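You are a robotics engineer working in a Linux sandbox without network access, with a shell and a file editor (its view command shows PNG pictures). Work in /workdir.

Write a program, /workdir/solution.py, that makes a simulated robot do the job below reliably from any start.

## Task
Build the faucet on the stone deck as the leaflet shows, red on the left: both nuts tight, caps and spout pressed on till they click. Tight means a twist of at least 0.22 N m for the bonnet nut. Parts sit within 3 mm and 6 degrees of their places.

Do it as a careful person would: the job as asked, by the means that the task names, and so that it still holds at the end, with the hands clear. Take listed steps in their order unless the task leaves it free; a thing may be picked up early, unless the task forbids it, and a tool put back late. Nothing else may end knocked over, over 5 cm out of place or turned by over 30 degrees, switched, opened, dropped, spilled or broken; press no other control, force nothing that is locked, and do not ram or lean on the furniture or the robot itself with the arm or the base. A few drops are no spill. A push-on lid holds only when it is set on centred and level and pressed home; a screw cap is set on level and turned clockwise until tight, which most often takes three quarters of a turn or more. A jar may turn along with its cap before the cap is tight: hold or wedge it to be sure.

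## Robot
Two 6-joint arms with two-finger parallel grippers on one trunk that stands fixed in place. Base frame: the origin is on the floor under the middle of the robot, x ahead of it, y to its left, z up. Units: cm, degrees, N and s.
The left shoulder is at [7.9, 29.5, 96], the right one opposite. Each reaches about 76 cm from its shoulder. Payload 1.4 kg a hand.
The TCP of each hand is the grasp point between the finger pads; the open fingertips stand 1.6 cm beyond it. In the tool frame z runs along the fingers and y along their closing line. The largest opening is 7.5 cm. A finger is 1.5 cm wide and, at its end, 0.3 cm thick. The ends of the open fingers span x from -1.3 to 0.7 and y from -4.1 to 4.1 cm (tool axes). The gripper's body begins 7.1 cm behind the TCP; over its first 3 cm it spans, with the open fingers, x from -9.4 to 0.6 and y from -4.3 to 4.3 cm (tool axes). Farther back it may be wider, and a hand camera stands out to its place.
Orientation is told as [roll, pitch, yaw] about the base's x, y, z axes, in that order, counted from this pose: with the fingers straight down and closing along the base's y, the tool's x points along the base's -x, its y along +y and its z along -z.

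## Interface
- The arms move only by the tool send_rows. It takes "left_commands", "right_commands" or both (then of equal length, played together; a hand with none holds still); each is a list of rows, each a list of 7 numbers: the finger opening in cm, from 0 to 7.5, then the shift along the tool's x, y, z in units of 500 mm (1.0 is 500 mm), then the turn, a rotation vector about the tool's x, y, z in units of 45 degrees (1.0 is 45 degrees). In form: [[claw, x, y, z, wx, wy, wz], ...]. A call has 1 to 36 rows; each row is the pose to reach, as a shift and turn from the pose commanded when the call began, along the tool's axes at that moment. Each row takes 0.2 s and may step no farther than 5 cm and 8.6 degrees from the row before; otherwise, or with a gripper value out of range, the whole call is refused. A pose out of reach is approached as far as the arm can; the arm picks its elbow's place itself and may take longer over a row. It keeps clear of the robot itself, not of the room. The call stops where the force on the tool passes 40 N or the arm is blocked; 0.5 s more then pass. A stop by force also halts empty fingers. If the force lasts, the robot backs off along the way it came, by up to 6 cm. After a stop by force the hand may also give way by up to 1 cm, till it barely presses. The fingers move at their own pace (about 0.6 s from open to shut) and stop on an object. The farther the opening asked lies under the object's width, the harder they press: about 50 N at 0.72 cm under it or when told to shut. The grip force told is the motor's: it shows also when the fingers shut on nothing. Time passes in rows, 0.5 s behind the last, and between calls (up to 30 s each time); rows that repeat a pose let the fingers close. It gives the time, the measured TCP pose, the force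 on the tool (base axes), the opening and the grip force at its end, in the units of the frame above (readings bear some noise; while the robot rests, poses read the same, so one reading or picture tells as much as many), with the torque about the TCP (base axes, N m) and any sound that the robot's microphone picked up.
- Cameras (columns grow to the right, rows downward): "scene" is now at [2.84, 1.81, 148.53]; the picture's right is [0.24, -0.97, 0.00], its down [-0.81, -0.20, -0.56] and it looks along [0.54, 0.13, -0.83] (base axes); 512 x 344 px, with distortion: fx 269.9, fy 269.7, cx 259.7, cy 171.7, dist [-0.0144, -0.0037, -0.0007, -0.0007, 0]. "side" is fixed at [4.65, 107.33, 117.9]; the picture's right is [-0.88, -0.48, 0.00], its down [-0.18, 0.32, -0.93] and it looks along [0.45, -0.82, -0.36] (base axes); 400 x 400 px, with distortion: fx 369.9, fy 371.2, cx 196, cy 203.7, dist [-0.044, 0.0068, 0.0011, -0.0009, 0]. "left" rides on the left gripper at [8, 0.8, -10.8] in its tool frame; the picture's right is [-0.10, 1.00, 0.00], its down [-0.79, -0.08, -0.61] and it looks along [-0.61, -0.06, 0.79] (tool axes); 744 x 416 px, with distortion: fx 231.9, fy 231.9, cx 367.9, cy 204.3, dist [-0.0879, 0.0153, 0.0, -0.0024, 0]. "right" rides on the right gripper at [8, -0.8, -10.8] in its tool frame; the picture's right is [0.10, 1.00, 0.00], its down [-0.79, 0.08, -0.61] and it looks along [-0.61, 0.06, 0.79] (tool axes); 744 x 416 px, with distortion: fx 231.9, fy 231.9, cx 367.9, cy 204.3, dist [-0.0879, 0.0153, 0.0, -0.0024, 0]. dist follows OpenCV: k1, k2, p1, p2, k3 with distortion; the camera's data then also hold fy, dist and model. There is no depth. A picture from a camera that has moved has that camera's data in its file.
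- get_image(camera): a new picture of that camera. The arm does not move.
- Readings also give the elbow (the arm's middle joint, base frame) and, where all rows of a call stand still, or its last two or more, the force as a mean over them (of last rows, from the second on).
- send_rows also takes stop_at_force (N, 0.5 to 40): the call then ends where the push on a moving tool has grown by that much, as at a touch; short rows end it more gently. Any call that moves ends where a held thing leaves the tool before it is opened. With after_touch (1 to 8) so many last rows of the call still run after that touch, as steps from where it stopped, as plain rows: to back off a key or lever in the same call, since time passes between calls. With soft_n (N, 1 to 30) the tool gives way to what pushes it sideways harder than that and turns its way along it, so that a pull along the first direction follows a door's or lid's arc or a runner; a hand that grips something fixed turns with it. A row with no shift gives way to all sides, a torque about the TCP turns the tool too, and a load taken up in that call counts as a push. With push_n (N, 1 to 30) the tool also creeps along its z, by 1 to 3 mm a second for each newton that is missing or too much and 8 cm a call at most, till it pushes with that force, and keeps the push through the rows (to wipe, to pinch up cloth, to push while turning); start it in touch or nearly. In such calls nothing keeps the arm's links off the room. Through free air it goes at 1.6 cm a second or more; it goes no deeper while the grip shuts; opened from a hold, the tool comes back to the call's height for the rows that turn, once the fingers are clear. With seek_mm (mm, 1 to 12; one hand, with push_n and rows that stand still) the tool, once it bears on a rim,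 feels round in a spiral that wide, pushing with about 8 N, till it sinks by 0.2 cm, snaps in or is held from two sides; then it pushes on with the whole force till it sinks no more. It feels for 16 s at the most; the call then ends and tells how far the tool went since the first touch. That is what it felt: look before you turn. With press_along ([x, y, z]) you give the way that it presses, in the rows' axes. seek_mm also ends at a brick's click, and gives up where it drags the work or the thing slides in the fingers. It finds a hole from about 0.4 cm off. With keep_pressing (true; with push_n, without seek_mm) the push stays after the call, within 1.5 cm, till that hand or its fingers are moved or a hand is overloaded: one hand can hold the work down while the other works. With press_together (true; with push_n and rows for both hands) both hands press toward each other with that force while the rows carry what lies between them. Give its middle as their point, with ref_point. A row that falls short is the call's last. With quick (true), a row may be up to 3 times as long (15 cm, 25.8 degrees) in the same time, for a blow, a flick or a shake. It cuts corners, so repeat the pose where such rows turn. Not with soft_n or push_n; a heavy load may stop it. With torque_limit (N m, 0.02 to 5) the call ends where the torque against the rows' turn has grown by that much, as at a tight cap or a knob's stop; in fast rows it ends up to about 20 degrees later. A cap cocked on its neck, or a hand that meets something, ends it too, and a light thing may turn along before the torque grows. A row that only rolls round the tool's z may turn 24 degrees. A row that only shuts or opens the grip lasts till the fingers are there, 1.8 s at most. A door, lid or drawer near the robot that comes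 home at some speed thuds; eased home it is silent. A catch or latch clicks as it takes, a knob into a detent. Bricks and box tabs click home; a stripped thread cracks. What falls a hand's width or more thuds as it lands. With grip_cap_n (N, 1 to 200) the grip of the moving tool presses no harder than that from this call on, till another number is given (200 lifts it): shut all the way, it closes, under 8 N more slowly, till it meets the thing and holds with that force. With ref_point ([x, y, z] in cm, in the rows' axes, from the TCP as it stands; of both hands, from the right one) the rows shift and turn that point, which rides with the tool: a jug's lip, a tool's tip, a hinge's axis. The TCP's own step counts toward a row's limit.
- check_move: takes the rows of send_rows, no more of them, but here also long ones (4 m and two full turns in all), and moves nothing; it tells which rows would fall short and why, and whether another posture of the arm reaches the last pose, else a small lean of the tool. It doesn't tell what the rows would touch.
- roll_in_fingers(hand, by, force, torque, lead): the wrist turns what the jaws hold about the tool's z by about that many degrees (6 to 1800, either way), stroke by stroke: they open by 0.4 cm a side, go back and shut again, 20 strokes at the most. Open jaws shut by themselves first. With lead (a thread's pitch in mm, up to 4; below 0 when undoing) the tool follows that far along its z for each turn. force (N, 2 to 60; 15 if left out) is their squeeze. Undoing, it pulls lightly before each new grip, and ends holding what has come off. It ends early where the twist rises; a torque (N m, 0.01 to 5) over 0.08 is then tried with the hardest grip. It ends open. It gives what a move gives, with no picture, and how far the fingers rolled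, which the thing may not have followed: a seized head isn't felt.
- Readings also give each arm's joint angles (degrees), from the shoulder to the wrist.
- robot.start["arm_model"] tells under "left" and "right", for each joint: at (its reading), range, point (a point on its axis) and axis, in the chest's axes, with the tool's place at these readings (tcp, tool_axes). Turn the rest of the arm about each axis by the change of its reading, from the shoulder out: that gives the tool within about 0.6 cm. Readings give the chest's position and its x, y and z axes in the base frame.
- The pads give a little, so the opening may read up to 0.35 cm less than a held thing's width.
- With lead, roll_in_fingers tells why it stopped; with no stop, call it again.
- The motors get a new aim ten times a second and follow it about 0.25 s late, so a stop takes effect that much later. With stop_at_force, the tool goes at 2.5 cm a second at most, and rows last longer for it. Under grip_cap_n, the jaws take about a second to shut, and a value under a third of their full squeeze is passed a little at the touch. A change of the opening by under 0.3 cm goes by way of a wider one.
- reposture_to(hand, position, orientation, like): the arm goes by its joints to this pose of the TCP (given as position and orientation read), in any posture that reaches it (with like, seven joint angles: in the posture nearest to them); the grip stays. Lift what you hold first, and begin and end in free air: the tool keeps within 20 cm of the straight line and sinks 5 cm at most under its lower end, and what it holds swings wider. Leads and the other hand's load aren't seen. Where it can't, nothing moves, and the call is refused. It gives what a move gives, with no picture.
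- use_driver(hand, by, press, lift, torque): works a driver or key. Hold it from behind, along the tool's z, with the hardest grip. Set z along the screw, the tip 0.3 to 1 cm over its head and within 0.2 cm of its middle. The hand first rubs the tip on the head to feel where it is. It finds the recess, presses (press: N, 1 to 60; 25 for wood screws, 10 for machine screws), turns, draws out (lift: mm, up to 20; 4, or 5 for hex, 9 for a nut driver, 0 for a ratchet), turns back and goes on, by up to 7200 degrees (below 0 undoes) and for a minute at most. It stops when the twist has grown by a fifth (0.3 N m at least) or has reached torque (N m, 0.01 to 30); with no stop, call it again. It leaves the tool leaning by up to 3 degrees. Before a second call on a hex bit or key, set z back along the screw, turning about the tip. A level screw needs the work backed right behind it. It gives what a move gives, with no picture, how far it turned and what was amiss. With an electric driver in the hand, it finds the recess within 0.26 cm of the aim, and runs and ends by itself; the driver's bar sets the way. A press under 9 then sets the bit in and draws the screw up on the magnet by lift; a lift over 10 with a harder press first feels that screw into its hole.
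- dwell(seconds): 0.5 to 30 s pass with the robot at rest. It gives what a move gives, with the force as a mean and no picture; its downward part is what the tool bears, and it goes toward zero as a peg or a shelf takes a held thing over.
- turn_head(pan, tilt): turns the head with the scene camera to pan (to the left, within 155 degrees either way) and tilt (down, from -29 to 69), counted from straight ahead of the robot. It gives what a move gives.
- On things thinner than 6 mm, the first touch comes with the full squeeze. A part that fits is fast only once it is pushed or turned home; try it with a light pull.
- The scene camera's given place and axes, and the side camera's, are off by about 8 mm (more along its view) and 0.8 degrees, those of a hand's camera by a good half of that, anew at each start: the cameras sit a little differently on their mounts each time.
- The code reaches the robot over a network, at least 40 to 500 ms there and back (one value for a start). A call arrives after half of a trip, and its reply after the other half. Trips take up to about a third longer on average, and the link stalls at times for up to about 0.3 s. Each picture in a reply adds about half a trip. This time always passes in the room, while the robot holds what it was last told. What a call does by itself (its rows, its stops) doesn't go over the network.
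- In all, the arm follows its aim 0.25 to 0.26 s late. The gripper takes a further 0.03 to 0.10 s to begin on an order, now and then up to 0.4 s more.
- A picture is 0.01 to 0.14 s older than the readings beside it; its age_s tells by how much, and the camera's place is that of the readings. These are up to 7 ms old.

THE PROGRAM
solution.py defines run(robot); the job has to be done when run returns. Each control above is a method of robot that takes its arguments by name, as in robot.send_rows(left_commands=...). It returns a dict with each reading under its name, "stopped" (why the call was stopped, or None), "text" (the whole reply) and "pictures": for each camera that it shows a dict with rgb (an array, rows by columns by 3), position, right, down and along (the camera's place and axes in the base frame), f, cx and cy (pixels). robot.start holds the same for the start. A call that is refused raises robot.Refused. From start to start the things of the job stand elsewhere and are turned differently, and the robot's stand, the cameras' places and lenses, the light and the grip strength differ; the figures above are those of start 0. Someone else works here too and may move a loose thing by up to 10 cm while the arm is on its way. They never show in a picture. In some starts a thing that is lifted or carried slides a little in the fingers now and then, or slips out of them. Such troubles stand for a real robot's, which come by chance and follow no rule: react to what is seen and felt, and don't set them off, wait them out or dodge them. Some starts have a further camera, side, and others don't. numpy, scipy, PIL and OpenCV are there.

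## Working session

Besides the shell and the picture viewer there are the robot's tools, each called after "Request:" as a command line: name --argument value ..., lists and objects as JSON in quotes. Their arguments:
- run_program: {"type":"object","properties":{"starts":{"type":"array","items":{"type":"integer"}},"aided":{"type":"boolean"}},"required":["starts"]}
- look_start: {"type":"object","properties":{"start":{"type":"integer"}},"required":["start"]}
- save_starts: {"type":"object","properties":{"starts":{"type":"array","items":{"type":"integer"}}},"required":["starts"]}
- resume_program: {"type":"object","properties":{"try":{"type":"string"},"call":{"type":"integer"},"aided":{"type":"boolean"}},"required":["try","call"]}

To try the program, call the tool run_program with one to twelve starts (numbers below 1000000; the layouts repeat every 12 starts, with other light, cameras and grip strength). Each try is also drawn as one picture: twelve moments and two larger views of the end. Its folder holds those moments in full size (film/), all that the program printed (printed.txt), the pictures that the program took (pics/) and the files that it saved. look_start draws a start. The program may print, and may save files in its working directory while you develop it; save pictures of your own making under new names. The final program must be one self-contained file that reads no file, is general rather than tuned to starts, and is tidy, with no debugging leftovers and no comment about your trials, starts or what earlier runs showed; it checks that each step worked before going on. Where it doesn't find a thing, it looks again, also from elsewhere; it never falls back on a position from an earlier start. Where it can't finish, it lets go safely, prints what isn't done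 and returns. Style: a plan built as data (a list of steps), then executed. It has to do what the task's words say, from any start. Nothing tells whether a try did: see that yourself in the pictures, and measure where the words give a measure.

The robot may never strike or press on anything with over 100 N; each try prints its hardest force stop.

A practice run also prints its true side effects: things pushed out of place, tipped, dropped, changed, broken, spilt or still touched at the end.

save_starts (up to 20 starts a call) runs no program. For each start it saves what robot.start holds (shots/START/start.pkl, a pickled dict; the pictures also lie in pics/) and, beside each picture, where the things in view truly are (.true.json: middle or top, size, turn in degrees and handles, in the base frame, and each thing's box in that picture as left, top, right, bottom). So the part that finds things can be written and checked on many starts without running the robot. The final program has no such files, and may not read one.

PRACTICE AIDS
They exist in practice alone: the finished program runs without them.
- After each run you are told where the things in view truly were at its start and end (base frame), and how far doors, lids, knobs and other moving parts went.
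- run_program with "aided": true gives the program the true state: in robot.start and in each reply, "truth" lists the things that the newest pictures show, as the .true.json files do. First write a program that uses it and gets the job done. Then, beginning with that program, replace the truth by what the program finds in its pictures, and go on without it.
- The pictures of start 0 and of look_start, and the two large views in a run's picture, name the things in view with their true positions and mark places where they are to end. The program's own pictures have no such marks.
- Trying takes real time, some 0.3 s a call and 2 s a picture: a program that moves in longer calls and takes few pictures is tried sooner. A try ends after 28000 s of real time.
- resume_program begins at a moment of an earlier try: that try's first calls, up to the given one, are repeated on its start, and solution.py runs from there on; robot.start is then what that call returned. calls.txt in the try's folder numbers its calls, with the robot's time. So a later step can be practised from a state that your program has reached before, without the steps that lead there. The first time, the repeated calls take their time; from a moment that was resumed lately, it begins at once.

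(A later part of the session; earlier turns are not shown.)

Request:
run_program --starts '[10,6,18]' --aided true

```text
start 10: the program ran to its end; ended at 277 s after 199 calls; force stops 0; side effects: fa nut hot is still touched; picture: runs/012_start10/film.png
truly, at the start (base frame, cm): faucet deck middle [52.5, 17.6, 80.2], turned -85.0 degrees; red cartridge middle [50.1, 63.2, 77.9], turned 125.0 degrees; tall handle base middle [36.9, 28.0, 76.3], turned 0.0 degrees; cross handle middle [63.6, 45.7, 75.3], turned 30.0 degrees; blue cartridge middle [29.3, -33.2, 77.9], turned -51.0 degrees; tall handle base middle [35.8, 18.8, 76.3], turned 9.0 degrees; cross handle middle [33.1, 5.7, 75.1], turned -53.0 degrees; spout gasket middle [55.0, 53.5, 75.5], turned -90.0 degrees; low spout base middle [39.1, 53.9, 75.4], turned 12.0 degrees; lift rod middle [40.5, -22.5, 79.1], turned -90.0 degrees; bonnet nut middle [45.6, 39.4, 75.3], turned -75.0 degrees; red index cap middle [32.3, 63.7, 74.8], turned -54.0 degrees; bonnet nut middle [47.4, -13.1, 75.3], turned -7.0 degrees; blue index cap middle [42.0, -18.9, 75.1], turned 76.0 degrees; gooseneck spout middle [52.3, -22.0, 81.4], turned -90.0 degrees; white rod cap middle [44.1, -32.5, 75.1], turned 162.0 degrees
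truly, at the end (base frame, cm): faucet deck middle [52.5, 17.6, 80.2], turned -85.0 degrees; red cartridge middle [50.6, 27.7, 84.5], turned 77.0 degrees; tall handle base middle [36.9, 28.0, 76.3], turned 0.0 degrees; cross handle middle [63.6, 45.7, 75.3], turned 30.0 degrees; blue cartridge middle [29.3, -33.2, 77.9], turned -51.0 degrees; tall handle base middle [35.8, 18.8, 76.3], turned 9.0 degrees; cross handle middle [33.1, 5.7, 75.1], turned -53.0 degrees; spout gasket middle [55.0, 53.5, 75.5], turned -90.0 degrees; low spout base middle [39.1, 53.9, 75.4], turned 12.0 degrees; lift rod middle [40.5, -22.5, 79.1], turned -90.0 degrees; bonnet nut middle [50.6, 27.6, 82.7], turned -134.0 degrees; red index cap middle [32.3, 63.7, 74.8], turned -54.0 degrees; bonnet nut middle [47.4, -13.1, 75.3], turned -7.0 degrees; blue index cap middle [42.0, -18.9, 75.1], turned 76.0 degrees; gooseneck spout middle [52.3, -22.0, 81.4], turned -90.0 degrees; white rod cap middle [44.1, -32.5, 75.1], turned 162.0 degrees
13  8.61] foot 1.1 tilt 0 yaw -133.0 | belief err [0.04 0.07 0.08] tilt 0.1
10 aim -55 at -55.3 [-3.6 -7.7  1.6] [0.2  0.08 0.24] 0.36 [] []
   TRUE bonnet nut 1 deck-frame centre [-1.05 10.13  8.61] foot 1.1 tilt 0 yaw -133.0 | belief err [0.04 0.07 0.08] tilt 0.1
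   TRUE bonnet nut 1 deck-frame centre [-1.05 10.13  8.61] foot 1.1 tilt 0 yaw -133.0 | belief err [0.04 0.07 0.08] tilt 0.1
CHECKPOINT stroke10 after call 188
11 aim 45 at 48.4 [ 5.5 -2.5  4.3] [0.08 0.08 0.67] 3.52 [] []
   TRUE bonnet nut 1 deck-frame centre [-1.05 10.13  8.71] foot 1.2 tilt 0 yaw -133.0 | belief err [ 0.04  0.07 -0.02] tilt 0.1
11 aim 35 at 40.6 [-2.  -1.5  1.3] [0.07 0.19 1.09] 3.64 [] []
   TRUE bonnet nut 1 deck-frame centre [-1.05 10.13  8.71] foot 1.2 tilt 0 yaw -134.0 | belief err [ 0.04  0.07 -0.02] tilt 0.1
11 aim 25 at 30.2 [ 3.5 -2.2  1. ] [0.17 0.12 0.95] 3.68 [] []
   TRUE bonnet nut 1 deck-frame centre [-1.05 10.13  8.71] foot 1.2 tilt 0 yaw -134.0 | belief err [ 0.04  0.07 -0.02] tilt 0.1

start 6: the program ran to its end; ended at 222 s after 150 calls; force stops 1, the hardest at 40 N; side effects: none; picture: runs/012_start6/film.png
truly, at the start (base frame, cm): faucet deck middle [53.8, 8.1, 80.2], turned -92.0 degrees; red cartridge middle [32.0, 48.6, 78.3], turned 73.0 degrees; tall handle base middle [33.1, 17.4, 76.3], turned 135.0 degrees; cross handle middle [58.2, 30.8, 75.6], turned -152.0 degrees; blue cartridge middle [58.0, -24.6, 78.3], turned 41.0 degrees; tall handle base middle [34.3, -19.7, 76.7], turned -10.0 degrees; cross handle middle [33.4, 6.3, 75.1], turned -66.0 degrees; spout gasket middle [55.0, 43.5, 75.5], turned -90.0 degrees; low spout base middle [40.3, 45.6, 75.4], turned 10.0 degrees; lift rod middle [40.9, -32.4, 79.1], turned -91.0 degrees; bonnet nut middle [45.0, 37.0, 75.3], turned 37.0 degrees; red index cap middle [39.1, 55.3, 74.8], turned -152.0 degrees; bonnet nut middle [51.2, -22.3, 75.3], turned -138.0 degrees; blue index cap middle [44.8, -26.2, 75.1], turned 102.0 degrees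; gooseneck spout middle [52.8, -32.1, 81.4], turned -91.0 degrees; white rod cap middle [47.8, -41.6, 75.1], turned -178.0 degrees
truly, at the end (base frame, cm): faucet deck middle [53.8, 8.1, 80.2], turned -92.0 degrees; red cartridge middle [32.0, 48.6, 78.3], turned 73.0 degrees; tall handle base middle [33.1, 17.4, 76.3], turned 135.0 degrees; cross handle middle [58.2, 30.8, 75.6], turned -152.0 degrees; blue cartridge middle [58.0, -24.7, 78.3], turned 41.0 degrees; tall handle base middle [34.3, -19.8, 76.7], turned -10.0 degrees; cross handle middle [33.4, 6.3, 75.1], turned -66.0 degrees; spout gasket middle [52.9, 8.0, 80.9], turned -135.0 degrees; low spout base middle [56.0, 8.8, 83.5], turned -132.0 degrees; lift rod middle [57.8, 7.9, 85.4], turned -70.0 degrees; bonnet nut middle [45.0, 37.0, 75.3], turned 37.0 degrees; red index cap middle [39.1, 55.3, 74.8], turned -152.0 degrees; bonnet nut middle [51.3, -22.5, 75.3], turned -139.0 degrees; blue index cap middle [44.9, -26.3, 75.1], turned 102.0 degrees; gooseneck spout middle [52.8, -32.6, 81.4], turned -86.0 degrees; white rod cap middle [58.0, 7.9, 90.1], turned -137.0 degrees
-0.17  0.19 -0.05  0.1   0.09  0.2 ] sd [0.11 0.11 0.14] -> [0.02 0.02 0.02]
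   TRUE gooseneck spout deck-frame centre [  0.34 -40.7    7.42] foot -6.3 tilt 0 yaw -86.0 | belief err [-3.54 41.41  7.46] tilt 3.3
CLICK14 None [] foot [ 0.02  0.17 -4.72] [ 1.1 -0.8  3.9] 0.0 t 212.3
   TRUE gooseneck spout deck-frame centre [  0.34 -40.7    7.42] foot -6.3 tilt 0 yaw -86.0 | belief err [-3.76 41.6   1.67] tilt 3.2
CLICK20 None [] foot [ 3.08  3.18 -7.09] [-0.4  1.2 11.9] 0.0 t 215.2
   TRUE gooseneck spout deck-frame centre [  0.34 -40.7    7.42] foot -6.3 tilt 0 yaw -86.0 | belief err [-1.52 43.88 -1.24] tilt 5.7
CLICK28 None [] foot [ 3.33  3.57 -8.29] [ 0.1  2.  28.6] 0.0 t 218.0
   TRUE gooseneck spout deck-frame centre [  0.34 -40.7    7.42] foot -6.3 tilt 0 yaw -86.0 | belief err [-1.42 44.15 -2.51] tilt 7.1
   TRUE gooseneck spout deck-frame centre [  0.34 -40.7    7.42] foot -6.3 tilt 0 yaw -86.0 | belief err [-4.04 40.86 -0.1 ] tilt 0.1
CHECKPOINT gooseneck_spout after call 150

start 18: the program ran to its end; ended at 184 s after 124 calls; force stops 0; side effects: none; picture: runs/012_start18/film.png
truly, at the start (base frame, cm): faucet deck middle [53.8, 8.1, 80.2], turned -92.0 degrees; red cartridge middle [32.0, 48.6, 78.3], turned 73.0 degrees; tall handle base middle [33.1, 17.4, 76.3], turned 135.0 degrees; cross handle middle [58.2, 30.8, 75.6], turned -152.0 degrees; blue cartridge middle [58.0, -24.6, 78.3], turned 41.0 degrees; tall handle base middle [34.3, -19.7, 76.7], turned -10.0 degrees; cross handle middle [33.4, 6.3, 75.1], turned -66.0 degrees; spout gasket middle [55.0, 43.5, 75.5], turned -90.0 degrees; low spout base middle [40.3, 45.6, 75.4], turned 10.0 degrees; lift rod middle [40.9, -32.4, 79.1], turned -91.0 degrees; bonnet nut middle [45.0, 37.0, 75.3], turned 37.0 degrees; red index cap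 middle [39.1, 55.3, 74.8], turned -152.0 degrees; bonnet nut middle [51.2, -22.3, 75.3], turned -138.0 degrees; blue index cap middle [44.8, -26.2, 75.1], turned 102.0 degrees; gooseneck spout middle [52.8, -32.1, 81.4], turned -91.0 degrees; white rod cap middle [47.8, -41.6, 75.1], turned -178.0 degrees
truly, at the end (base frame, cm): faucet deck middle [53.8, 8.1, 80.2], turned -92.0 degrees; red cartridge middle [32.0, 48.6, 78.3], turned 73.0 degrees; tall handle base middle [33.1, 17.4, 76.3], turned 135.0 degrees; cross handle middle [58.2, 30.8, 75.6], turned -152.0 degrees; blue cartridge middle [52.5, -2.0, 84.5], turned 81.0 degrees; tall handle base middle [37.9, -28.5, 76.7], turned -14.0 degrees; cross handle middle [52.5, -2.0, 86.5], turned -93.0 degrees; spout gasket middle [55.0, 43.5, 75.5], turned -90.0 degrees; low spout base middle [40.3, 45.6, 75.4], turned 10.0 degrees; lift rod middle [40.9, -32.4, 79.1], turned -91.0 degrees; bonnet nut middle [45.0, 37.0, 75.3], turned 37.0 degrees; red index cap middle [39.1, 55.3, 74.8], turned -152.0 degrees; bonnet nut middle [51.2, -22.3, 75.3], turned -138.0 degrees; blue index cap middle [52.5, -2.0, 88.4], turned 140.0 degrees; gooseneck spout middle [52.8, -32.1, 81.4], turned -91.0 degrees; white rod cap middle [47.8, -41.6, 75.1], turned -178.0 degrees
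k 0.62 step [-0.08 -0.01 -0.09 -0.12  0.17  0.04] sd [0.09 0.09 0.11] -> [0.02 0.02 0.03]
   TRUE blue index cap deck-frame centre [-0.5  -9.72 14.57] foot 7.1 tilt 4 yaw 139.0 | belief err [-0.02 -0.08 -0.19] tilt 0.3
CLICK14 None [] foot [0.6  0.41 6.9 ] [-7.2 -4.4 13.9] 2.06 t 174.0
   TRUE blue index cap deck-frame centre [-0.4  -9.72 14.57] foot 7.1 tilt 4 yaw 139.0 | belief err [-0.09 -0.02 -0.27] tilt 0.2
CLICK20 None [] foot [0.59 0.49 6.76] [-7.2 -4.9 22.2] 2.06 t 177.1
   TRUE blue index cap deck-frame centre [-0.4  -9.72 14.57] foot 7.1 tilt 4 yaw 139.0 | belief err [-0.07  0.09 -0.42] tilt 0.6
CLICK28 None ['heard: snap'] foot [0.63 0.67 5.92] [-10.8  -7.4  28.2] 2.06 t 180.2
   TRUE blue index cap deck-frame centre [-0.31 -9.51 14.47] foot 7.0 tilt 4 yaw 141.0 | belief err [-0.13  0.01 -1.16] tilt 1.2
   TRUE blue index cap deck-frame centre [ -0.99 -10.14  14.37] foot 7.0 tilt 0 yaw 140.0 | belief err [-0.01 -0.06 -0.02] tilt 0.1
CHECKPOINT blue_index_cap after call 124
```

```bash
cd /workdir && for d in runs/012*; do echo == $d; head -1 $d/printed.txt; done; grep -v '^$' runs/012_start10/printed.txt | sed -n '/CHECKPOINT bonnet/,$p' | cut -c1-220 | sed 's/| belief.*//; s/\[\]//g; s/deck-frame centre//'
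```

```text
== runs/012_start10
A /workdir/runs/012_start10
== runs/012_start18
C /workdir/runs/012_start18
== runs/012_start6
B /workdir/runs/012_start6
CHECKPOINT bonnet_nut_1 after call 58
0 miss [-0.15  0.05 -0.32] turned to -53 [-5.9 -1.1 -0.4] [-0.13  0.42  0.07] 3.52  82.2
   TRUE bonnet nut 1  [-1.05 10.13  9.11] foot 1.6 tilt 0 yaw 160.0 
CHECKPOINT stroke0 after call 64
1 miss [-0.11  0.13 -0.28] turned to -54 [-7.1 -0.6 -0.4] [-0.08  0.2   0.1 ] 3.52  93.5
   TRUE bonnet nut 1  [-1.05 10.13  9.01] foot 1.5 tilt 0 yaw 51.0 
CHECKPOINT stroke1 after call 69
2 miss [-0.12  0.14 -0.31] turned to -53 [-6.3 -0.2  0.7] [-0.18  0.43  0.11] 3.52  104.5
   TRUE bonnet nut 1  [-1.05 10.13  9.01] foot 1.5 tilt 0 yaw -56.0 
CHECKPOINT stroke2 after call 74
3 miss [-0.11  0.04 -0.32] turned to -54 [-6.5 -0.3  0.7] [-0.19  0.37  0.1 ] 3.52  116.3
   TRUE bonnet nut 1  [-1.05 10.13  8.91] foot 1.4 tilt 0 yaw -165.0 
CHECKPOINT stroke3 after call 79
4 miss [-0.14  0.15 -0.38] turned to -54 [-5.7 -1.1  1.6] [-0.1   0.3   0.08] 3.52  127.6
   TRUE bonnet nut 1  [-1.05 10.13  8.91] foot 1.4 tilt 0 yaw 87.0 
CHECKPOINT stroke4 after call 84
5 miss [-0.07  0.07 -0.2 ] turned to -53 [-4.8 -0.8 -1.6] [-0.25  0.46  0.11] 3.56  138.7
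   TRUE bonnet nut 1  [-1.05 10.13  8.81] foot 1.3 tilt 0 yaw -21.0 
CHECKPOINT stroke5 after call 89
6 miss [-0.02  0.13 -0.24] turned to -54 [-7.3 -1.1 -0.3] [-0.16  0.04  0.09] 3.52  149.1
   TRUE bonnet nut 1  [-1.05 10.13  8.81] foot 1.3 tilt 0 yaw -129.0 
CHECKPOINT stroke6 after call 94
7 miss [-0.03  0.01 -0.33] turned to -53 [-5.1 -0.7  0.5] [-0.21  0.36  0.1 ] 3.52  160.4
   TRUE bonnet nut 1  [-1.05 10.13  8.81] foot 1.3 tilt 0 yaw 123.0 
CHECKPOINT stroke7 after call 99
8 aim 45 at 46.2 [ 4.3 -1.6  2.7] [-0.22 -0.31  0.11] 3.52  
8 aim 35 at 35.9 [ 3.9 -0.7  3.9] [-0.05 -0.19  0.1 ] 3.52  
8 aim 25 at 25.7 [ 3.3 -0.5  2.9] [-0.01 -0.12  0.15] 3.52  
8 aim 15 at 15.7 [ 4.2 -1.5  3.7] [-0.17 -0.11  0.08] 3.52  
8 aim 5 at 5.7 [ 2.1 -0.1  1. ] [-0.1  -0.15  0.13] 3.52  
8 aim -5 at -4.4 [-7.  -0.8  0.1] [-0.01 -0.12  0.1 ] 3.52  
8 aim -15 at -14.4 [-7.9  0.   0.1] [-0.11 -0.24  0.11] 3.52  
8 aim -25 at -24.6 [-8.  -0.7 -0.7] [-0.01 -0.15  0.11] 3.52  
8 aim -35 at -34.2 [-6.9 -0.1 -0.1] [-0.13  0.06  0.1 ] 3.52  
8 aim -45 at -44.7 [-8.4 -0.6 -0.1] [-0.05 -0.19  0.12] 3.52  
8 aim -55 at -54.3 [-7.  -1.3  0.5] [-0.03  0.13  0.12] 3.52  
   TRUE bonnet nut 1  [-1.05 10.13  8.71] foot 1.2 tilt 0 yaw 15.0 
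CHECKPOINT stroke8 after call 125
9 aim 45 at 45.8 [ 4.7 -0.9  2.8] [-0.08 -0.12  0.13] 3.52  
9 aim 35 at 35.4 [ 6.5 -1.1  2.8] [-0.05  0.11  0.13] 3.52  
9 aim 25 at 25.5 [ 5.6 -0.6  3.1] [0.02 0.18 0.1 ] 3.52  
9 aim 15 at 15.5 [ 6.  -1.   3.2] [-0.04  0.17  0.11] 3.52  
9 aim 5 at 5.6 [-8.4  0.3 -0.4] [-0.1  -0.27  0.1 ] 3.52  
9 aim -5 at -4.3 [1.5 0.1 0. ] [-0.12 -0.11  0.12] 3.52  
9 aim -15 at -14.5 [ 4.6 -0.8  0.9] [-0.06  0.14  0.12] 3.52  
9 aim -25 at -24.1 [-4.5 -0.7 -0.1] [-0.1   0.08  0.11] 3.52  
9 aim -35 at -34.6 [-6.4 -1.3 -0.7] [ 0.07 -0.2   0.09] 3.52  
9 aim -45 at -44.3 [-6.3 -2.   0.8] [0.11 0.02 0.1 ] 3.52  
9 aim -55 at -54.4 [-6.7 -2.1  0.5] [ 0.2  -0.05  0.16] 3.52  
   TRUE bonnet nut 1  [-1.05 10.13  8.71] foot 1.2 tilt 0 yaw -94.0 
CHECKPOINT stroke9 after call 151
10 aim 45 at 46.6 [-2.5 -0.7  1.8] [ 0.02 -0.15  0.28] 3.52  
   TRUE bonnet nut 1  [-1.05 10.13  8.71] foot 1.2 tilt 0 yaw -101.0 
10 aim 35 at 38.1 [ 5.6 -2.6  3.4] [0.12 0.04 0.59] 3.52  
   TRUE bonnet nut 1  [-1.05 10.13  8.71] foot 1.2 tilt 0 yaw -108.0 
10 aim 25 at 29.9 [ 6.2 -2.1  2.2] [0.13 0.06 0.95] 3.56  
   TRUE bonnet nut 1  [-1.05 10.13  8.71] foot 1.2 tilt 0 yaw -114.0 
10 aim 15 at 19.8 [ 6.1 -1.5  2.1] [0.12 0.18 0.9 ] 3.64  
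   TRUE bonnet nut 1  [-1.05 10.13  8.71] foot 1.2 tilt 0 yaw -116.0 
10 aim 5 at 7.5 [ 1.  -1.7  0. ] [0.14 0.03 0.46] 3.56  
   TRUE bonnet nut 1  [-1.05 10.13  8.71] foot 1.2 tilt 0 yaw -116.0 
10 aim -5 at -1.2 [ 2.1 -2.   1. ] [0.12 0.07 0.69] 3.48  
   TRUE bonnet nut 1  [-1.05 10.13  8.71] foot 1.2 tilt 0 yaw -117.0 
10 aim -15 at -14.0 [ 1.  -2.9 -3.2] [ 0.03 -0.18  0.21] 0.4  
   TRUE bonnet nut 1  [-1.05 10.13  8.71] foot 1.2 tilt 0 yaw -118.0 
10 aim -25 at -24.3 [-2.6 -3.8 -4.1] [ 0.06 -0.26  0.31] 0.4  
   TRUE bonnet nut 1  [-1.05 10.13  8.61] foot 1.1 tilt 0 yaw -125.0 
10 aim -35 at -34.9 [-3.8 -4.2 -0.3] [-0.03 -0.24  0.25] 0.4  
   TRUE bonnet nut 1  [-1.05 10.13  8.61] foot 1.1 tilt 0 yaw -133.0 
10 aim -45 at -45.4 [-2.5 -7.6  0.3] [0.24 0.11 0.23] 0.36  
   TRUE bonnet nut 1  [-1.05 10.13  8.61] foot 1.1 tilt 0 yaw -133.0 
10 aim -55 at -55.3 [-3.6 -7.7  1.6] [0.2  0.08 0.24] 0.36  
   TRUE bonnet nut 1  [-1.05 10.13  8.61] foot 1.1 tilt 0 yaw -133.0 
   TRUE bonnet nut 1  [-1.05 10.13  8.61] foot 1.1 tilt 0 yaw -133.0 
CHECKPOINT stroke10 after call 188
11 aim 45 at 48.4 [ 5.5 -2.5  4.3] [0.08 0.08 0.67] 3.52  
   TRUE bonnet nut 1  [-1.05 10.13  8.71] foot 1.2 tilt 0 yaw -133.0 
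11 aim 35 at 40.6 [-2.  -1.5  1.3] [0.07 0.19 1.09] 3.64  
   TRUE bonnet nut 1  [-1.05 10.13  8.71] foot 1.2 tilt 0 yaw -134.0 
11 aim 25 at 30.2 [ 3.5 -2.2  1. ] [0.17 0.12 0.95] 3.68  
   TRUE bonnet nut 1  [-1.05 10.13  8.71] foot 1.2 tilt 0 yaw -134.0 
```

```bash
cd /workdir && ls -la . src dev runs && wc -l src/*.py dev/*.py
```

```text
.:
total 100
drwxr-xr-x 10 agent agent  4096 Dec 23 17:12 .
drwxr-xr-x 22 root  root   4096 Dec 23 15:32 ..
drwxr-xr-x  2 agent agent  4096 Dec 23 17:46 __pycache__
drwxr-xr-x  2 agent agent  4096 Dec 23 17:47 dev
drwxr-xr-x  2 agent agent  4096 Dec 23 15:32 pics
drwxr-xr-x 17 agent agent  4096 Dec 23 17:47 runs
drwxr-xr-x 14 agent agent  4096 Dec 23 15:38 shots
-rw-r--r--  1 agent agent 53486 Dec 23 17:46 solution.py
drwxr-xr-x  2 agent agent  4096 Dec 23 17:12 src
drwxr-xr-x  3 agent agent  4096 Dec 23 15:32 start0
drwxr-xr-x  2 agent agent  4096 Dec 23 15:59 v

dev:
total 244
drwxr-xr-x  2 agent agent  4096 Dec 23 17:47 .
drwxr-xr-x 10 agent agent  4096 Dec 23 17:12 ..
-rw-r--r--  1 agent agent   571 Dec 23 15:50 a1.py
-rw-r--r--  1 agent agent   512 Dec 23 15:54 a2.py
-rw-r--r--  1 agent agent   635 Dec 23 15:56 a3.py
-rw-r--r--  1 agent agent  1197 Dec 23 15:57 a4.py
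-rw-r--r--  1 agent agent  1259 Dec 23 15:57 a5.py
-rw-r--r--  1 agent agent  3166 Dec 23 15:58 a6.py
-rw-r--r--  1 agent agent   346 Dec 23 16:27 a7.py
-rw-r--r--  1 agent agent  1479 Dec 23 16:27 a8.py
-rw-r--r--  1 agent agent   952 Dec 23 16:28 a9.py
-rw-r--r--  1 agent agent  2181 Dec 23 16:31 b1.py
-rw-r--r--  1 agent agent   805 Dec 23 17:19 b10.py
-rw-r--r--  1 agent agent   528 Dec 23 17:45 b11.py
-rw-r--r--  1 agent agent   520 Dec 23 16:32 b2.py
-rw-r--r--  1 agent agent   472 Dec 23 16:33 b3.py
-rw-r--r--  1 agent agent  1191 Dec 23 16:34 b4.py
-rw-r--r--  1 agent agent   685 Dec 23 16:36 b5.py
-rw-r--r--  1 agent agent  3231 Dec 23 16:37 b6.py
-rw-r--r--  1 agent agent   683 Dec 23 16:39 b7.py
-rw-r--r--  1 agent agent   847 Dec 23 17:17 b8.py
-rw-r--r--  1 agent agent   840 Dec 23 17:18 b9.py
-rw-r--r--  1 agent agent  4151 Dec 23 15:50 base.py
-rwxr-xr-x  1 agent agent   169 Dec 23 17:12 build.sh
-rw-r--r--  1 agent agent  2836 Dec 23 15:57 cal.py
-rw-r--r--  1 agent agent 93754 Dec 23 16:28 deckfits.pkl
-rw-r--r--  1 agent agent  1678 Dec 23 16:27 lib.py
-rwxr-xr-x  1 agent agent     0 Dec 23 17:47 lockB
-rw-r--r--  1 agent agent  6902 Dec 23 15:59 vis.py
-rw-r--r--  1 agent agent  2126 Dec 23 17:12 x1.py
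-rw-r--r--  1 agent agent  1551 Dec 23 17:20 x2.py
-rw-r--r--  1 agent agent  1860 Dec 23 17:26 x3.py
-rw-r--r--  1 agent agent  1054 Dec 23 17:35 x4.py
-rw-r--r--  1 agent agent  5538 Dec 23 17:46 x5.py
-rw-r--r--  1 agent agent 11659 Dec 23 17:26 xrig.py

runs:
total 68
drwxr-xr-x 17 agent agent 4096 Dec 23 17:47 .
drwxr-xr-x 10 agent agent 4096 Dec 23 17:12 ..
drwxr-xr-x  3 agent agent 4096 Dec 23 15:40 002_start1
drwxr-xr-x  3 agent agent 4096 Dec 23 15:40 003_start5
drwxr-xr-x  4 agent agent 4096 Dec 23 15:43 004_start1
drwxr-xr-x  4 agent agent 4096 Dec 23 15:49 005_start1
drwxr-xr-x  4 agent agent 4096 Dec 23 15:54 006_start1
drwxr-xr-x  4 agent agent 4096 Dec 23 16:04 007_start10
drwxr-xr-x  4 agent agent 4096 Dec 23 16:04 007_start6
drwxr-xr-x  4 agent agent 4096 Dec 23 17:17 008_start10
drwxr-xr-x  4 agent agent 4096 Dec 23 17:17 008_start6
drwxr-xr-x  4 agent agent 4096 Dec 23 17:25 009_start10
drwxr-xr-x  4 agent agent 4096 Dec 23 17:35 010_start10
drwxr-xr-x  4 agent agent 4096 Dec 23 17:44 011_start10
drwxr-xr-x  4 agent agent 4096 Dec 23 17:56 012_start10
drwxr-xr-x  4 agent agent 4096 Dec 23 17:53 012_start18
drwxr-xr-x  4 agent agent 4096 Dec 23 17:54 012_start6

src:
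total 52
drwxr-xr-x  2 agent agent  4096 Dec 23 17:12 .
drwxr-xr-x 10 agent agent  4096 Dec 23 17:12 ..
-rw-r--r--  1 agent agent  2602 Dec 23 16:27 10_geometry.py
-rw-r--r--  1 agent agent  6995 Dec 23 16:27 20_shapes.py
-rw-r--r--  1 agent agent  3443 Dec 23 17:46 30_things.py
-rw-r--r--  1 agent agent 10947 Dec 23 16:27 40_vision.py
-rw-r--r--  1 agent agent  3577 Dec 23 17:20 50_kinematics.py
-rw-r--r--  1 agent agent  2984 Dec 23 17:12 60_belief.py
-rw-r--r--  1 agent agent  5741 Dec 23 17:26 70_arm.py
  100 src/10_geometry.py
  159 src/20_shapes.py
   69 src/30_things.py
  215 src/40_vision.py
   62 src/50_kinematics.py
   77 src/60_belief.py
  115 src/70_arm.py
   14 dev/a1.py
   10 dev/a2.py
    9 dev/a3.py
   18 dev/a4.py
   15 dev/a5.py
   37 dev/a6.py
    8 dev/a7.py
   20 dev/a8.py
   16 dev/a9.py
   35 dev/b1.py
   14 dev/b10.py
    9 dev/b11.py
   12 dev/b2.py
    9 dev/b3.py
   17 dev/b4.py
   12 dev/b5.py
   57 dev/b6.py
   12 dev/b7.py
   13 dev/b8.py
   16 dev/b9.py
   84 dev/base.py
   46 dev/cal.py
   29 dev/lib.py
  132 dev/vis.py
   41 dev/x1.py
   26 dev/x2.py
   33 dev/x3.py
   22 dev/x4.py
   80 dev/x5.py
  209 dev/xrig.py
 1852 total
```

```bash
cd /workdir && cat src/10_geometry.py src/20_shapes.py src/30_things.py
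```

```text
import itertools
import math
from dataclasses import dataclass, field, replace
from functools import cached_property

import cv2
import numpy as np
from scipy.spatial import ConvexHull
from scipy.spatial.transform import Rotation

cv2.setNumThreads(1)

# ----------------------------------------------------------------------------------------------
# Geometry. Lengths are in cm, angles in degrees, poses are 4 x 4 matrices.
# ----------------------------------------------------------------------------------------------

X, Y, Z = np.eye(3)


def norm(v):
    return np.linalg.norm(v, axis=-1)


def unit(v):
    v = np.asarray(v, float)
    return v / np.maximum(norm(v), 1e-9)[..., None]


def wrap(angle, period=360.0):
    return (angle + period / 2) % period - period / 2


def angle_between(a, b):
    return math.degrees(math.acos(np.clip(unit(a) @ unit(b), -1, 1)))


def heading(v):
    return math.degrees(math.atan2(v[1], v[0]))


def turn(vector):
    return Rotation.from_rotvec(np.array(vector, float), degrees=True).as_matrix()


def turn_of(R):
    return Rotation.from_matrix(R).as_rotvec(degrees=True)


def turn_onto(a, b):
    """The smallest rotation that takes direction a to direction b."""
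    return turn(unit(np.cross(a, b)) * angle_between(a, b))


def frame(p=(0, 0, 0), R=np.eye(3)):
    T = np.eye(4)
    T[:3, :3], T[:3, 3] = R, p
    return T


def upright(p, yaw=0.0):
    return frame(p, turn(Z * yaw))


def inverse(T):
    return frame(-T[:3, :3].T @ T[:3, 3], T[:3, :3].T)


def apply(T, points):
    return np.asarray(points, float) @ T[:3, :3].T + T[:3, 3]


def shifted(T, shift):
    return frame(T[:3, 3] + shift, T[:3, :3])


def swung(T, R, pivot):
    return frame(pivot + R @ (T[:3, 3] - pivot), R @ T[:3, :3])


def nudged(T, step, pivot):
    """T turned by step[3:] about the pivot and shifted by step[:3]."""
    return shifted(swung(T, turn(step[3:]), pivot), step[:3])


def step_between(A, B, pivot):
    """The step that nudges A into B."""
    D = B @ inverse(A)
    return np.r_[apply(D, pivot) - pivot, turn_of(D[:3, :3])]


def step_jacobian(arms):
    """How points at these offsets from the pivot move with a step: n x 3 x 6."""
    spin = np.radians(np.cross(np.eye(3), arms[:, None])).transpose(0, 2, 1)
    return np.concatenate([np.broadcast_to(np.eye(3), spin.shape), spin], axis=2)


def spread(shift, tilt, R=np.eye(3)):
    """Covariance of a step from its standard deviations along the axes R."""
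    axes = np.kron(np.eye(2), R)
    return axes @ np.diag(np.r_[np.broadcast_to(shift, 3), np.broadcast_to(tilt, 3)] ** 2) @ axes.T


# ----------------------------------------------------------------------------------------------
# Shapes: cones and convex blocks, for finding things in pictures and for keeping clear of them.
# ----------------------------------------------------------------------------------------------

@dataclass
class Cone:
    """A cut cone from a to b. rims names the circles that show as edges: foot, head."""
    a: np.ndarray
    b: np.ndarray
    ra: float
    rb: float
    paint: str = ""
    rims: str = "fh"
    bore: float = 0.0

    def moved(self, T):
        return replace(self, a=apply(T, self.a), b=apply(T, self.b))

    def facing(self, eye):
        """The axis, the direction across it toward the eye, and the one across both."""
        axis = unit(self.b - self.a)
        to_eye = eye - self.a
        front = unit(to_eye - axis * (to_eye @ axis) + 1e-6 * np.roll(axis, 1))
        return axis, front, np.cross(axis, front)

    def edges(self, eye, gap):
        """Points about gap apart on the rims and the outline, with the edges' directions."""
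        axis, front, side = self.facing(eye)
        out = []
        for centre, radius, shown in ((self.a, self.ra, "f" in self.rims), (self.b, self.rb, "h" in self.rims),
                                      (self.b, self.bore, self.bore > 0)):
            if shown:
                phi = np.linspace(0, 2 * np.pi, 2 * max(3, round(np.pi * radius / gap)), endpoint=False)[:, None]
                out.append(np.c_[centre + radius * (np.cos(phi) * front + np.sin(phi) * side),
                                 np.cos(phi) * side - np.sin(phi) * front])
        length = norm(self.b - self.a)
        slope = (self.rb - self.ra) / length
        c = (self.ra + slope * ((eye - self.a) @ axis)) / max((eye - self.a) @ front, 1e-6)
        n = round(length / gap)
        if abs(c) < 0.98 and n:
            t = (np.arange(n)[:, None] + 0.5) / n * length
            for sign in (-1, 1):
                radial = c * front + sign * math.sqrt(1 - c * c) * side
                along = axis + slope * radial
                out.append(np.c_[self.a + self.ra * radial + t * along, np.tile(unit(along), (n, 1))])
        return np.vstack(out) if out else np.zeros((0, 6))

    def patches(self, eye):
        """Points on the painted surfaces that face the eye, by paint."""
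        axis, front, side = self.facing(eye)

        def ring(centre, radius, phi):
            return centre + radius * (np.cos(phi)[:, None] * front + np.sin(phi)[:, None] * side)

        around = np.linspace(0, 2 * np.pi, 6, endpoint=False)
        out = []
        if self.paint:
            for t in (0.3, 0.7):
                out.append((self.paint, ring(self.a + t * (self.b - self.a), self.ra + t * (self.rb - self.ra),
                                             np.array([-0.6, 0.0, 0.6]))))
            out.append((self.paint, ring(self.b, (self.rb + self.bore) / 2, around)))
        if self.bore and (eye - self.b) @ axis > 0.2 * norm(eye - self.b):
            out.append(("dark", ring(self.b, self.bore * 0.4, around)))
        return out


class Block:
    """The convex hull of some corners. lines are the pairs of corners that show as edges."""

    def __init__(self, corners, lines=()):
        self.corners, self.lines = np.array(corners, float), lines

    @cached_property
    def planes(self):
        return np.unique(ConvexHull(self.corners).equations.round(5), axis=0)

    def moved(self, T):
        block = Block(apply(T, self.corners), self.lines)
        normals = self.planes[:, :3] @ T[:3, :3].T
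        block.planes = np.c_[normals, self.planes[:, 3] - normals @ T[:3, 3]]
        return block

    def edges(self, eye, gap):
        out = [np.zeros((0, 6))]
        for i, j in self.lines:
            a, along = self.corners[i], self.corners[j] - self.corners[i]
            n = max(1, round(norm(along) / gap / 3))
            out.append(np.c_[a + (np.arange(n)[:, None] + 0.5) / n * along, np.tile(unit(along), (n, 1))])
        return np.vstack(out)

    def patches(self, eye):
        return []


class Shape:
    def __init__(self, pieces=()):
        self.pieces = list(pieces)

    def __add__(self, other):
        return Shape(self.pieces + other.pieces)

    def moved(self, T):
        return Shape(piece.moved(T) for piece in self.pieces)

    @cached_property
    def cones(self):
        rows = np.array([[*c.a, *c.b, c.ra, c.rb] for c in self.pieces if isinstance(c, Cone)]).reshape(-1, 8)
        length = norm(rows[:, 3:6] - rows[:, :3])
        return rows[:, :3], unit(rows[:, 3:6] - rows[:, :3]), length, rows[:, 6], (rows[:, 7] - rows[:, 6]) / length

    @cached_property
    def blocks(self):
        return [piece.planes for piece in self.pieces if isinstance(piece, Block)]

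    def distance(self, points):
        """Roughly how far each point lies outside the shape."""
        foot, axis, length, radius, slope = self.cones
        h = points @ axis.T - (foot * axis).sum(1)
        r2 = (points ** 2).sum(-1)[..., None] - 2 * points @ foot.T + (foot ** 2).sum(1) - h * h
        across = np.sqrt(np.maximum(r2, 0)) - radius - slope * np.clip(h, 0, length)
        along = np.maximum(-h, h - length)
        gap = np.where((across > 0) & (along > 0), np.hypot(across, along), np.maximum(across, along))
        gap = gap.min(-1, initial=99.0)
        for planes in self.blocks:
            gap = np.minimum(gap, (points @ planes[:, :3].T + planes[:, 3]).max(-1))
        return gap

    def hides(self, points, eye, skin=0.015):
        """Which of the points the shape hides from the eye."""
        ray = eye - points
        foot, axis, length, radius, slope = self.cones
        start = points[:, None] - foot
        h, dh = (start * axis).sum(-1), ray @ axis.T + 1e-9
        ends = np.sort([(skin - h) / dh, (length - skin - h) / dh], axis=0)
        t0, t1 = np.maximum(ends[0], 0), np.minimum(ends[1], 1)
        r, dr = radius - skin + slope * h, slope * dh
        a = (ray ** 2).sum(-1)[:, None] - dh * dh - dr * dr
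        b = (start * ray[:, None]).sum(-1) - h * dh - r * dr
        c = (start ** 2).sum(-1) - h * h - r * r
        t = np.stack([t0, t1, np.clip(-b / np.maximum(a, 1e-9), t0, t1)])
        hidden = (((a * t * t + 2 * b * t + c).min(0) < 0) & (t0 < t1)).any(1)
        for planes in self.blocks:
            rate = ray @ planes[:, :3].T + 1e-9
            t = -(points @ planes[:, :3].T + planes[:, 3] + skin) / rate
            hidden |= np.where(rate < 0, t, 0).max(1, initial=0) < np.where(rate > 0, t, 1).min(1, initial=1)
        return hidden


def lathe(*rows):
    """A turned part from rows of (from z, to z, radius there, radius here, paint, rims, bore)."""
    return Shape(Cone(Z * z0, Z * z1, *rest) for z0, z1, *rest in rows)


def box(lo, hi, shown=False):
    corners = list(itertools.product(*zip(lo, hi)))
    lines = [(i, i | bit) for i in range(8) for bit in (1, 2, 4) if shown and not i & bit]
    return Shape([Block(corners, lines)])


# ----------------------------------------------------------------------------------------------
# The things of the job. Each stands on its own origin with its axis along z.
# The deck's x runs to its back, its y to its left as seen from the front.
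# ----------------------------------------------------------------------------------------------

BENCH_Z = 74.0
SLAB_TOP = 6.6
POSTS = {"hot": (-1.0, 10.2), "cold": (-1.0, -10.2), "shank": (-1.0, 0.0), "guide": (3.8, 0.0)}


def on_post(post, height):
    return frame((*POSTS[post], SLAB_TOP + height))


VALVE = lathe((0, 2.1, 1.4, 1.4, "brass", "fh", 1.0))
SLAB = box((-6.45, -15.95, SLAB_TOP - 1.9), (6.45, 15.95, SLAB_TOP - 0.05), shown=True)
DECK = (SLAB + box((-6, 11.5, 0), (6, 15.5, 4.6)) + box((-6, -15.5, 0), (6, -11.5, 4.6))
        + VALVE.moved(on_post("hot", 0)) + VALVE.moved(on_post("cold", 0))
        + lathe((0, 5.55, 0.8, 0.8, "brass", "f"), (5.55, 5.8, 0.8, 0.55, "", "h")).moved(on_post("shank", 0))
        + lathe((0, 3.1, 0.83, 0.83, "", "fh")).moved(on_post("guide", 0)))


# A finger's sections in the tool frame: z, its back in x, its inner and outer face in y.
FINGER_SECTIONS = [(1.35, -0.48, 0.0, 0.24), (0.05, -1.62, 0.0, 0.47), (-1.05, -2.34, 0.0, 0.66),
                   (-4.65, -5.95, 0.31, 2.14), (-7.1, -8.8, 0.31, 2.6)]


def fingers(gap):
    corners = np.array([[(0.66, outer, z), (back, inner, z), (0.66, inner, z), (back, (inner + outer) / 2, z)]
                        for z, back, inner, outer in FINGER_SECTIONS]).reshape(-1, 3)
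    end = np.r_[corners[:12], [(x, y, 1.6) for x in (-0.2, 0.35) for y in (0, 0.2)]]
    parts = (end, [(0, 2), (0, 4), (1, 5), (4, 8), (5, 9)]), (corners[8:16], [(0, 4), (1, 5)]), (corners[12:], [])
    return Shape(Block((points + (0, gap / 2, 0)) * (1, side, 1), lines) for side in (1, -1) for points, lines in parts)


def tube(path, radius):
    return Shape(Cone(np.array(a, float), np.array(b, float), radius, radius, rims="") for a, b in zip(path, path[1:]))


def cartridge(colour):
    return lathe((0, 2.1, 0.97, 0.97, "white", "f"), (2.1, 2.35, 1.3, 1.3, "", "fh"),
                 (2.35, 4.87, 0.8, 0.8, colour, "fh"), (4.87, 7.8, 0.43, 0.43, "brass", "h"))


def index_cap(colour):
    return lathe((0, 0.9, 1.0, 1.0, "", "f"), (0.9, 1.5, 1.1, 1.1, colour, "fh"))


def cross_handle():
    shape = lathe((0, 1.9, 1.1, 1.1, "", "f"), (1.9, 2.2, 1.25, 1.25, "", "fh", 0.45))
    arm = Shape([Cone(np.array([1.1, 0, 1.5]), np.array([2.4, 0, 1.5]), 0.45, 0.45, rims=""),
                 Cone(np.array([2.4, 0, 1.5]), np.array([3.4, 0, 1.5]), 0.69, 0.69, rims="h")])
    for yaw in (0, 90, 180, 270):
        shape += arm.moved(upright((0, 0, 0), yaw))
    return shape


NUT = lathe((0, 1.8, 1.8, 1.8, "brass", "fh", 0.84))
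TALL_BASE = lathe((0, 0.8, 2.7, 2.35, "", "f"), (0.8, 3.3, 2.35, 2.3, "", "h"), (3.3, 4.7, 2.3, 1.35, "", "h", 0.88))
GASKET = lathe((0, 0.5, 2.65, 2.65, "dark", "fh", 0.85))
LOW_BASE = lathe((0, 1.1, 2.55, 2.55, "", "fh"), (1.1, 2.1, 2.55, 1.65, "", "h", 0.83))
ROD = lathe((0, 9.5, 0.3, 0.3, "", "h"))
ROD_CAP = lathe((0, 0.86, 0.73, 0.73, "", "f"), (0.86, 2.2, 0.9, 0.9, "white", "fh"))
CROSS_HANDLE = cross_handle()
SPOUT = (lathe((0, 3.7, 1.4, 1.4, "", "fh"))
         + tube([(0, 0, 3.7)] + [(4.25 * (math.cos(a) - 1), 0, 8.75 + 4.25 * math.sin(a)) for a in np.linspace(0, np.pi, 11)], 1.0)
         + lathe((7.2, 8.7, 1.08, 1.08, "", "fh")).moved(frame((-8.5, 0, 0))))
```

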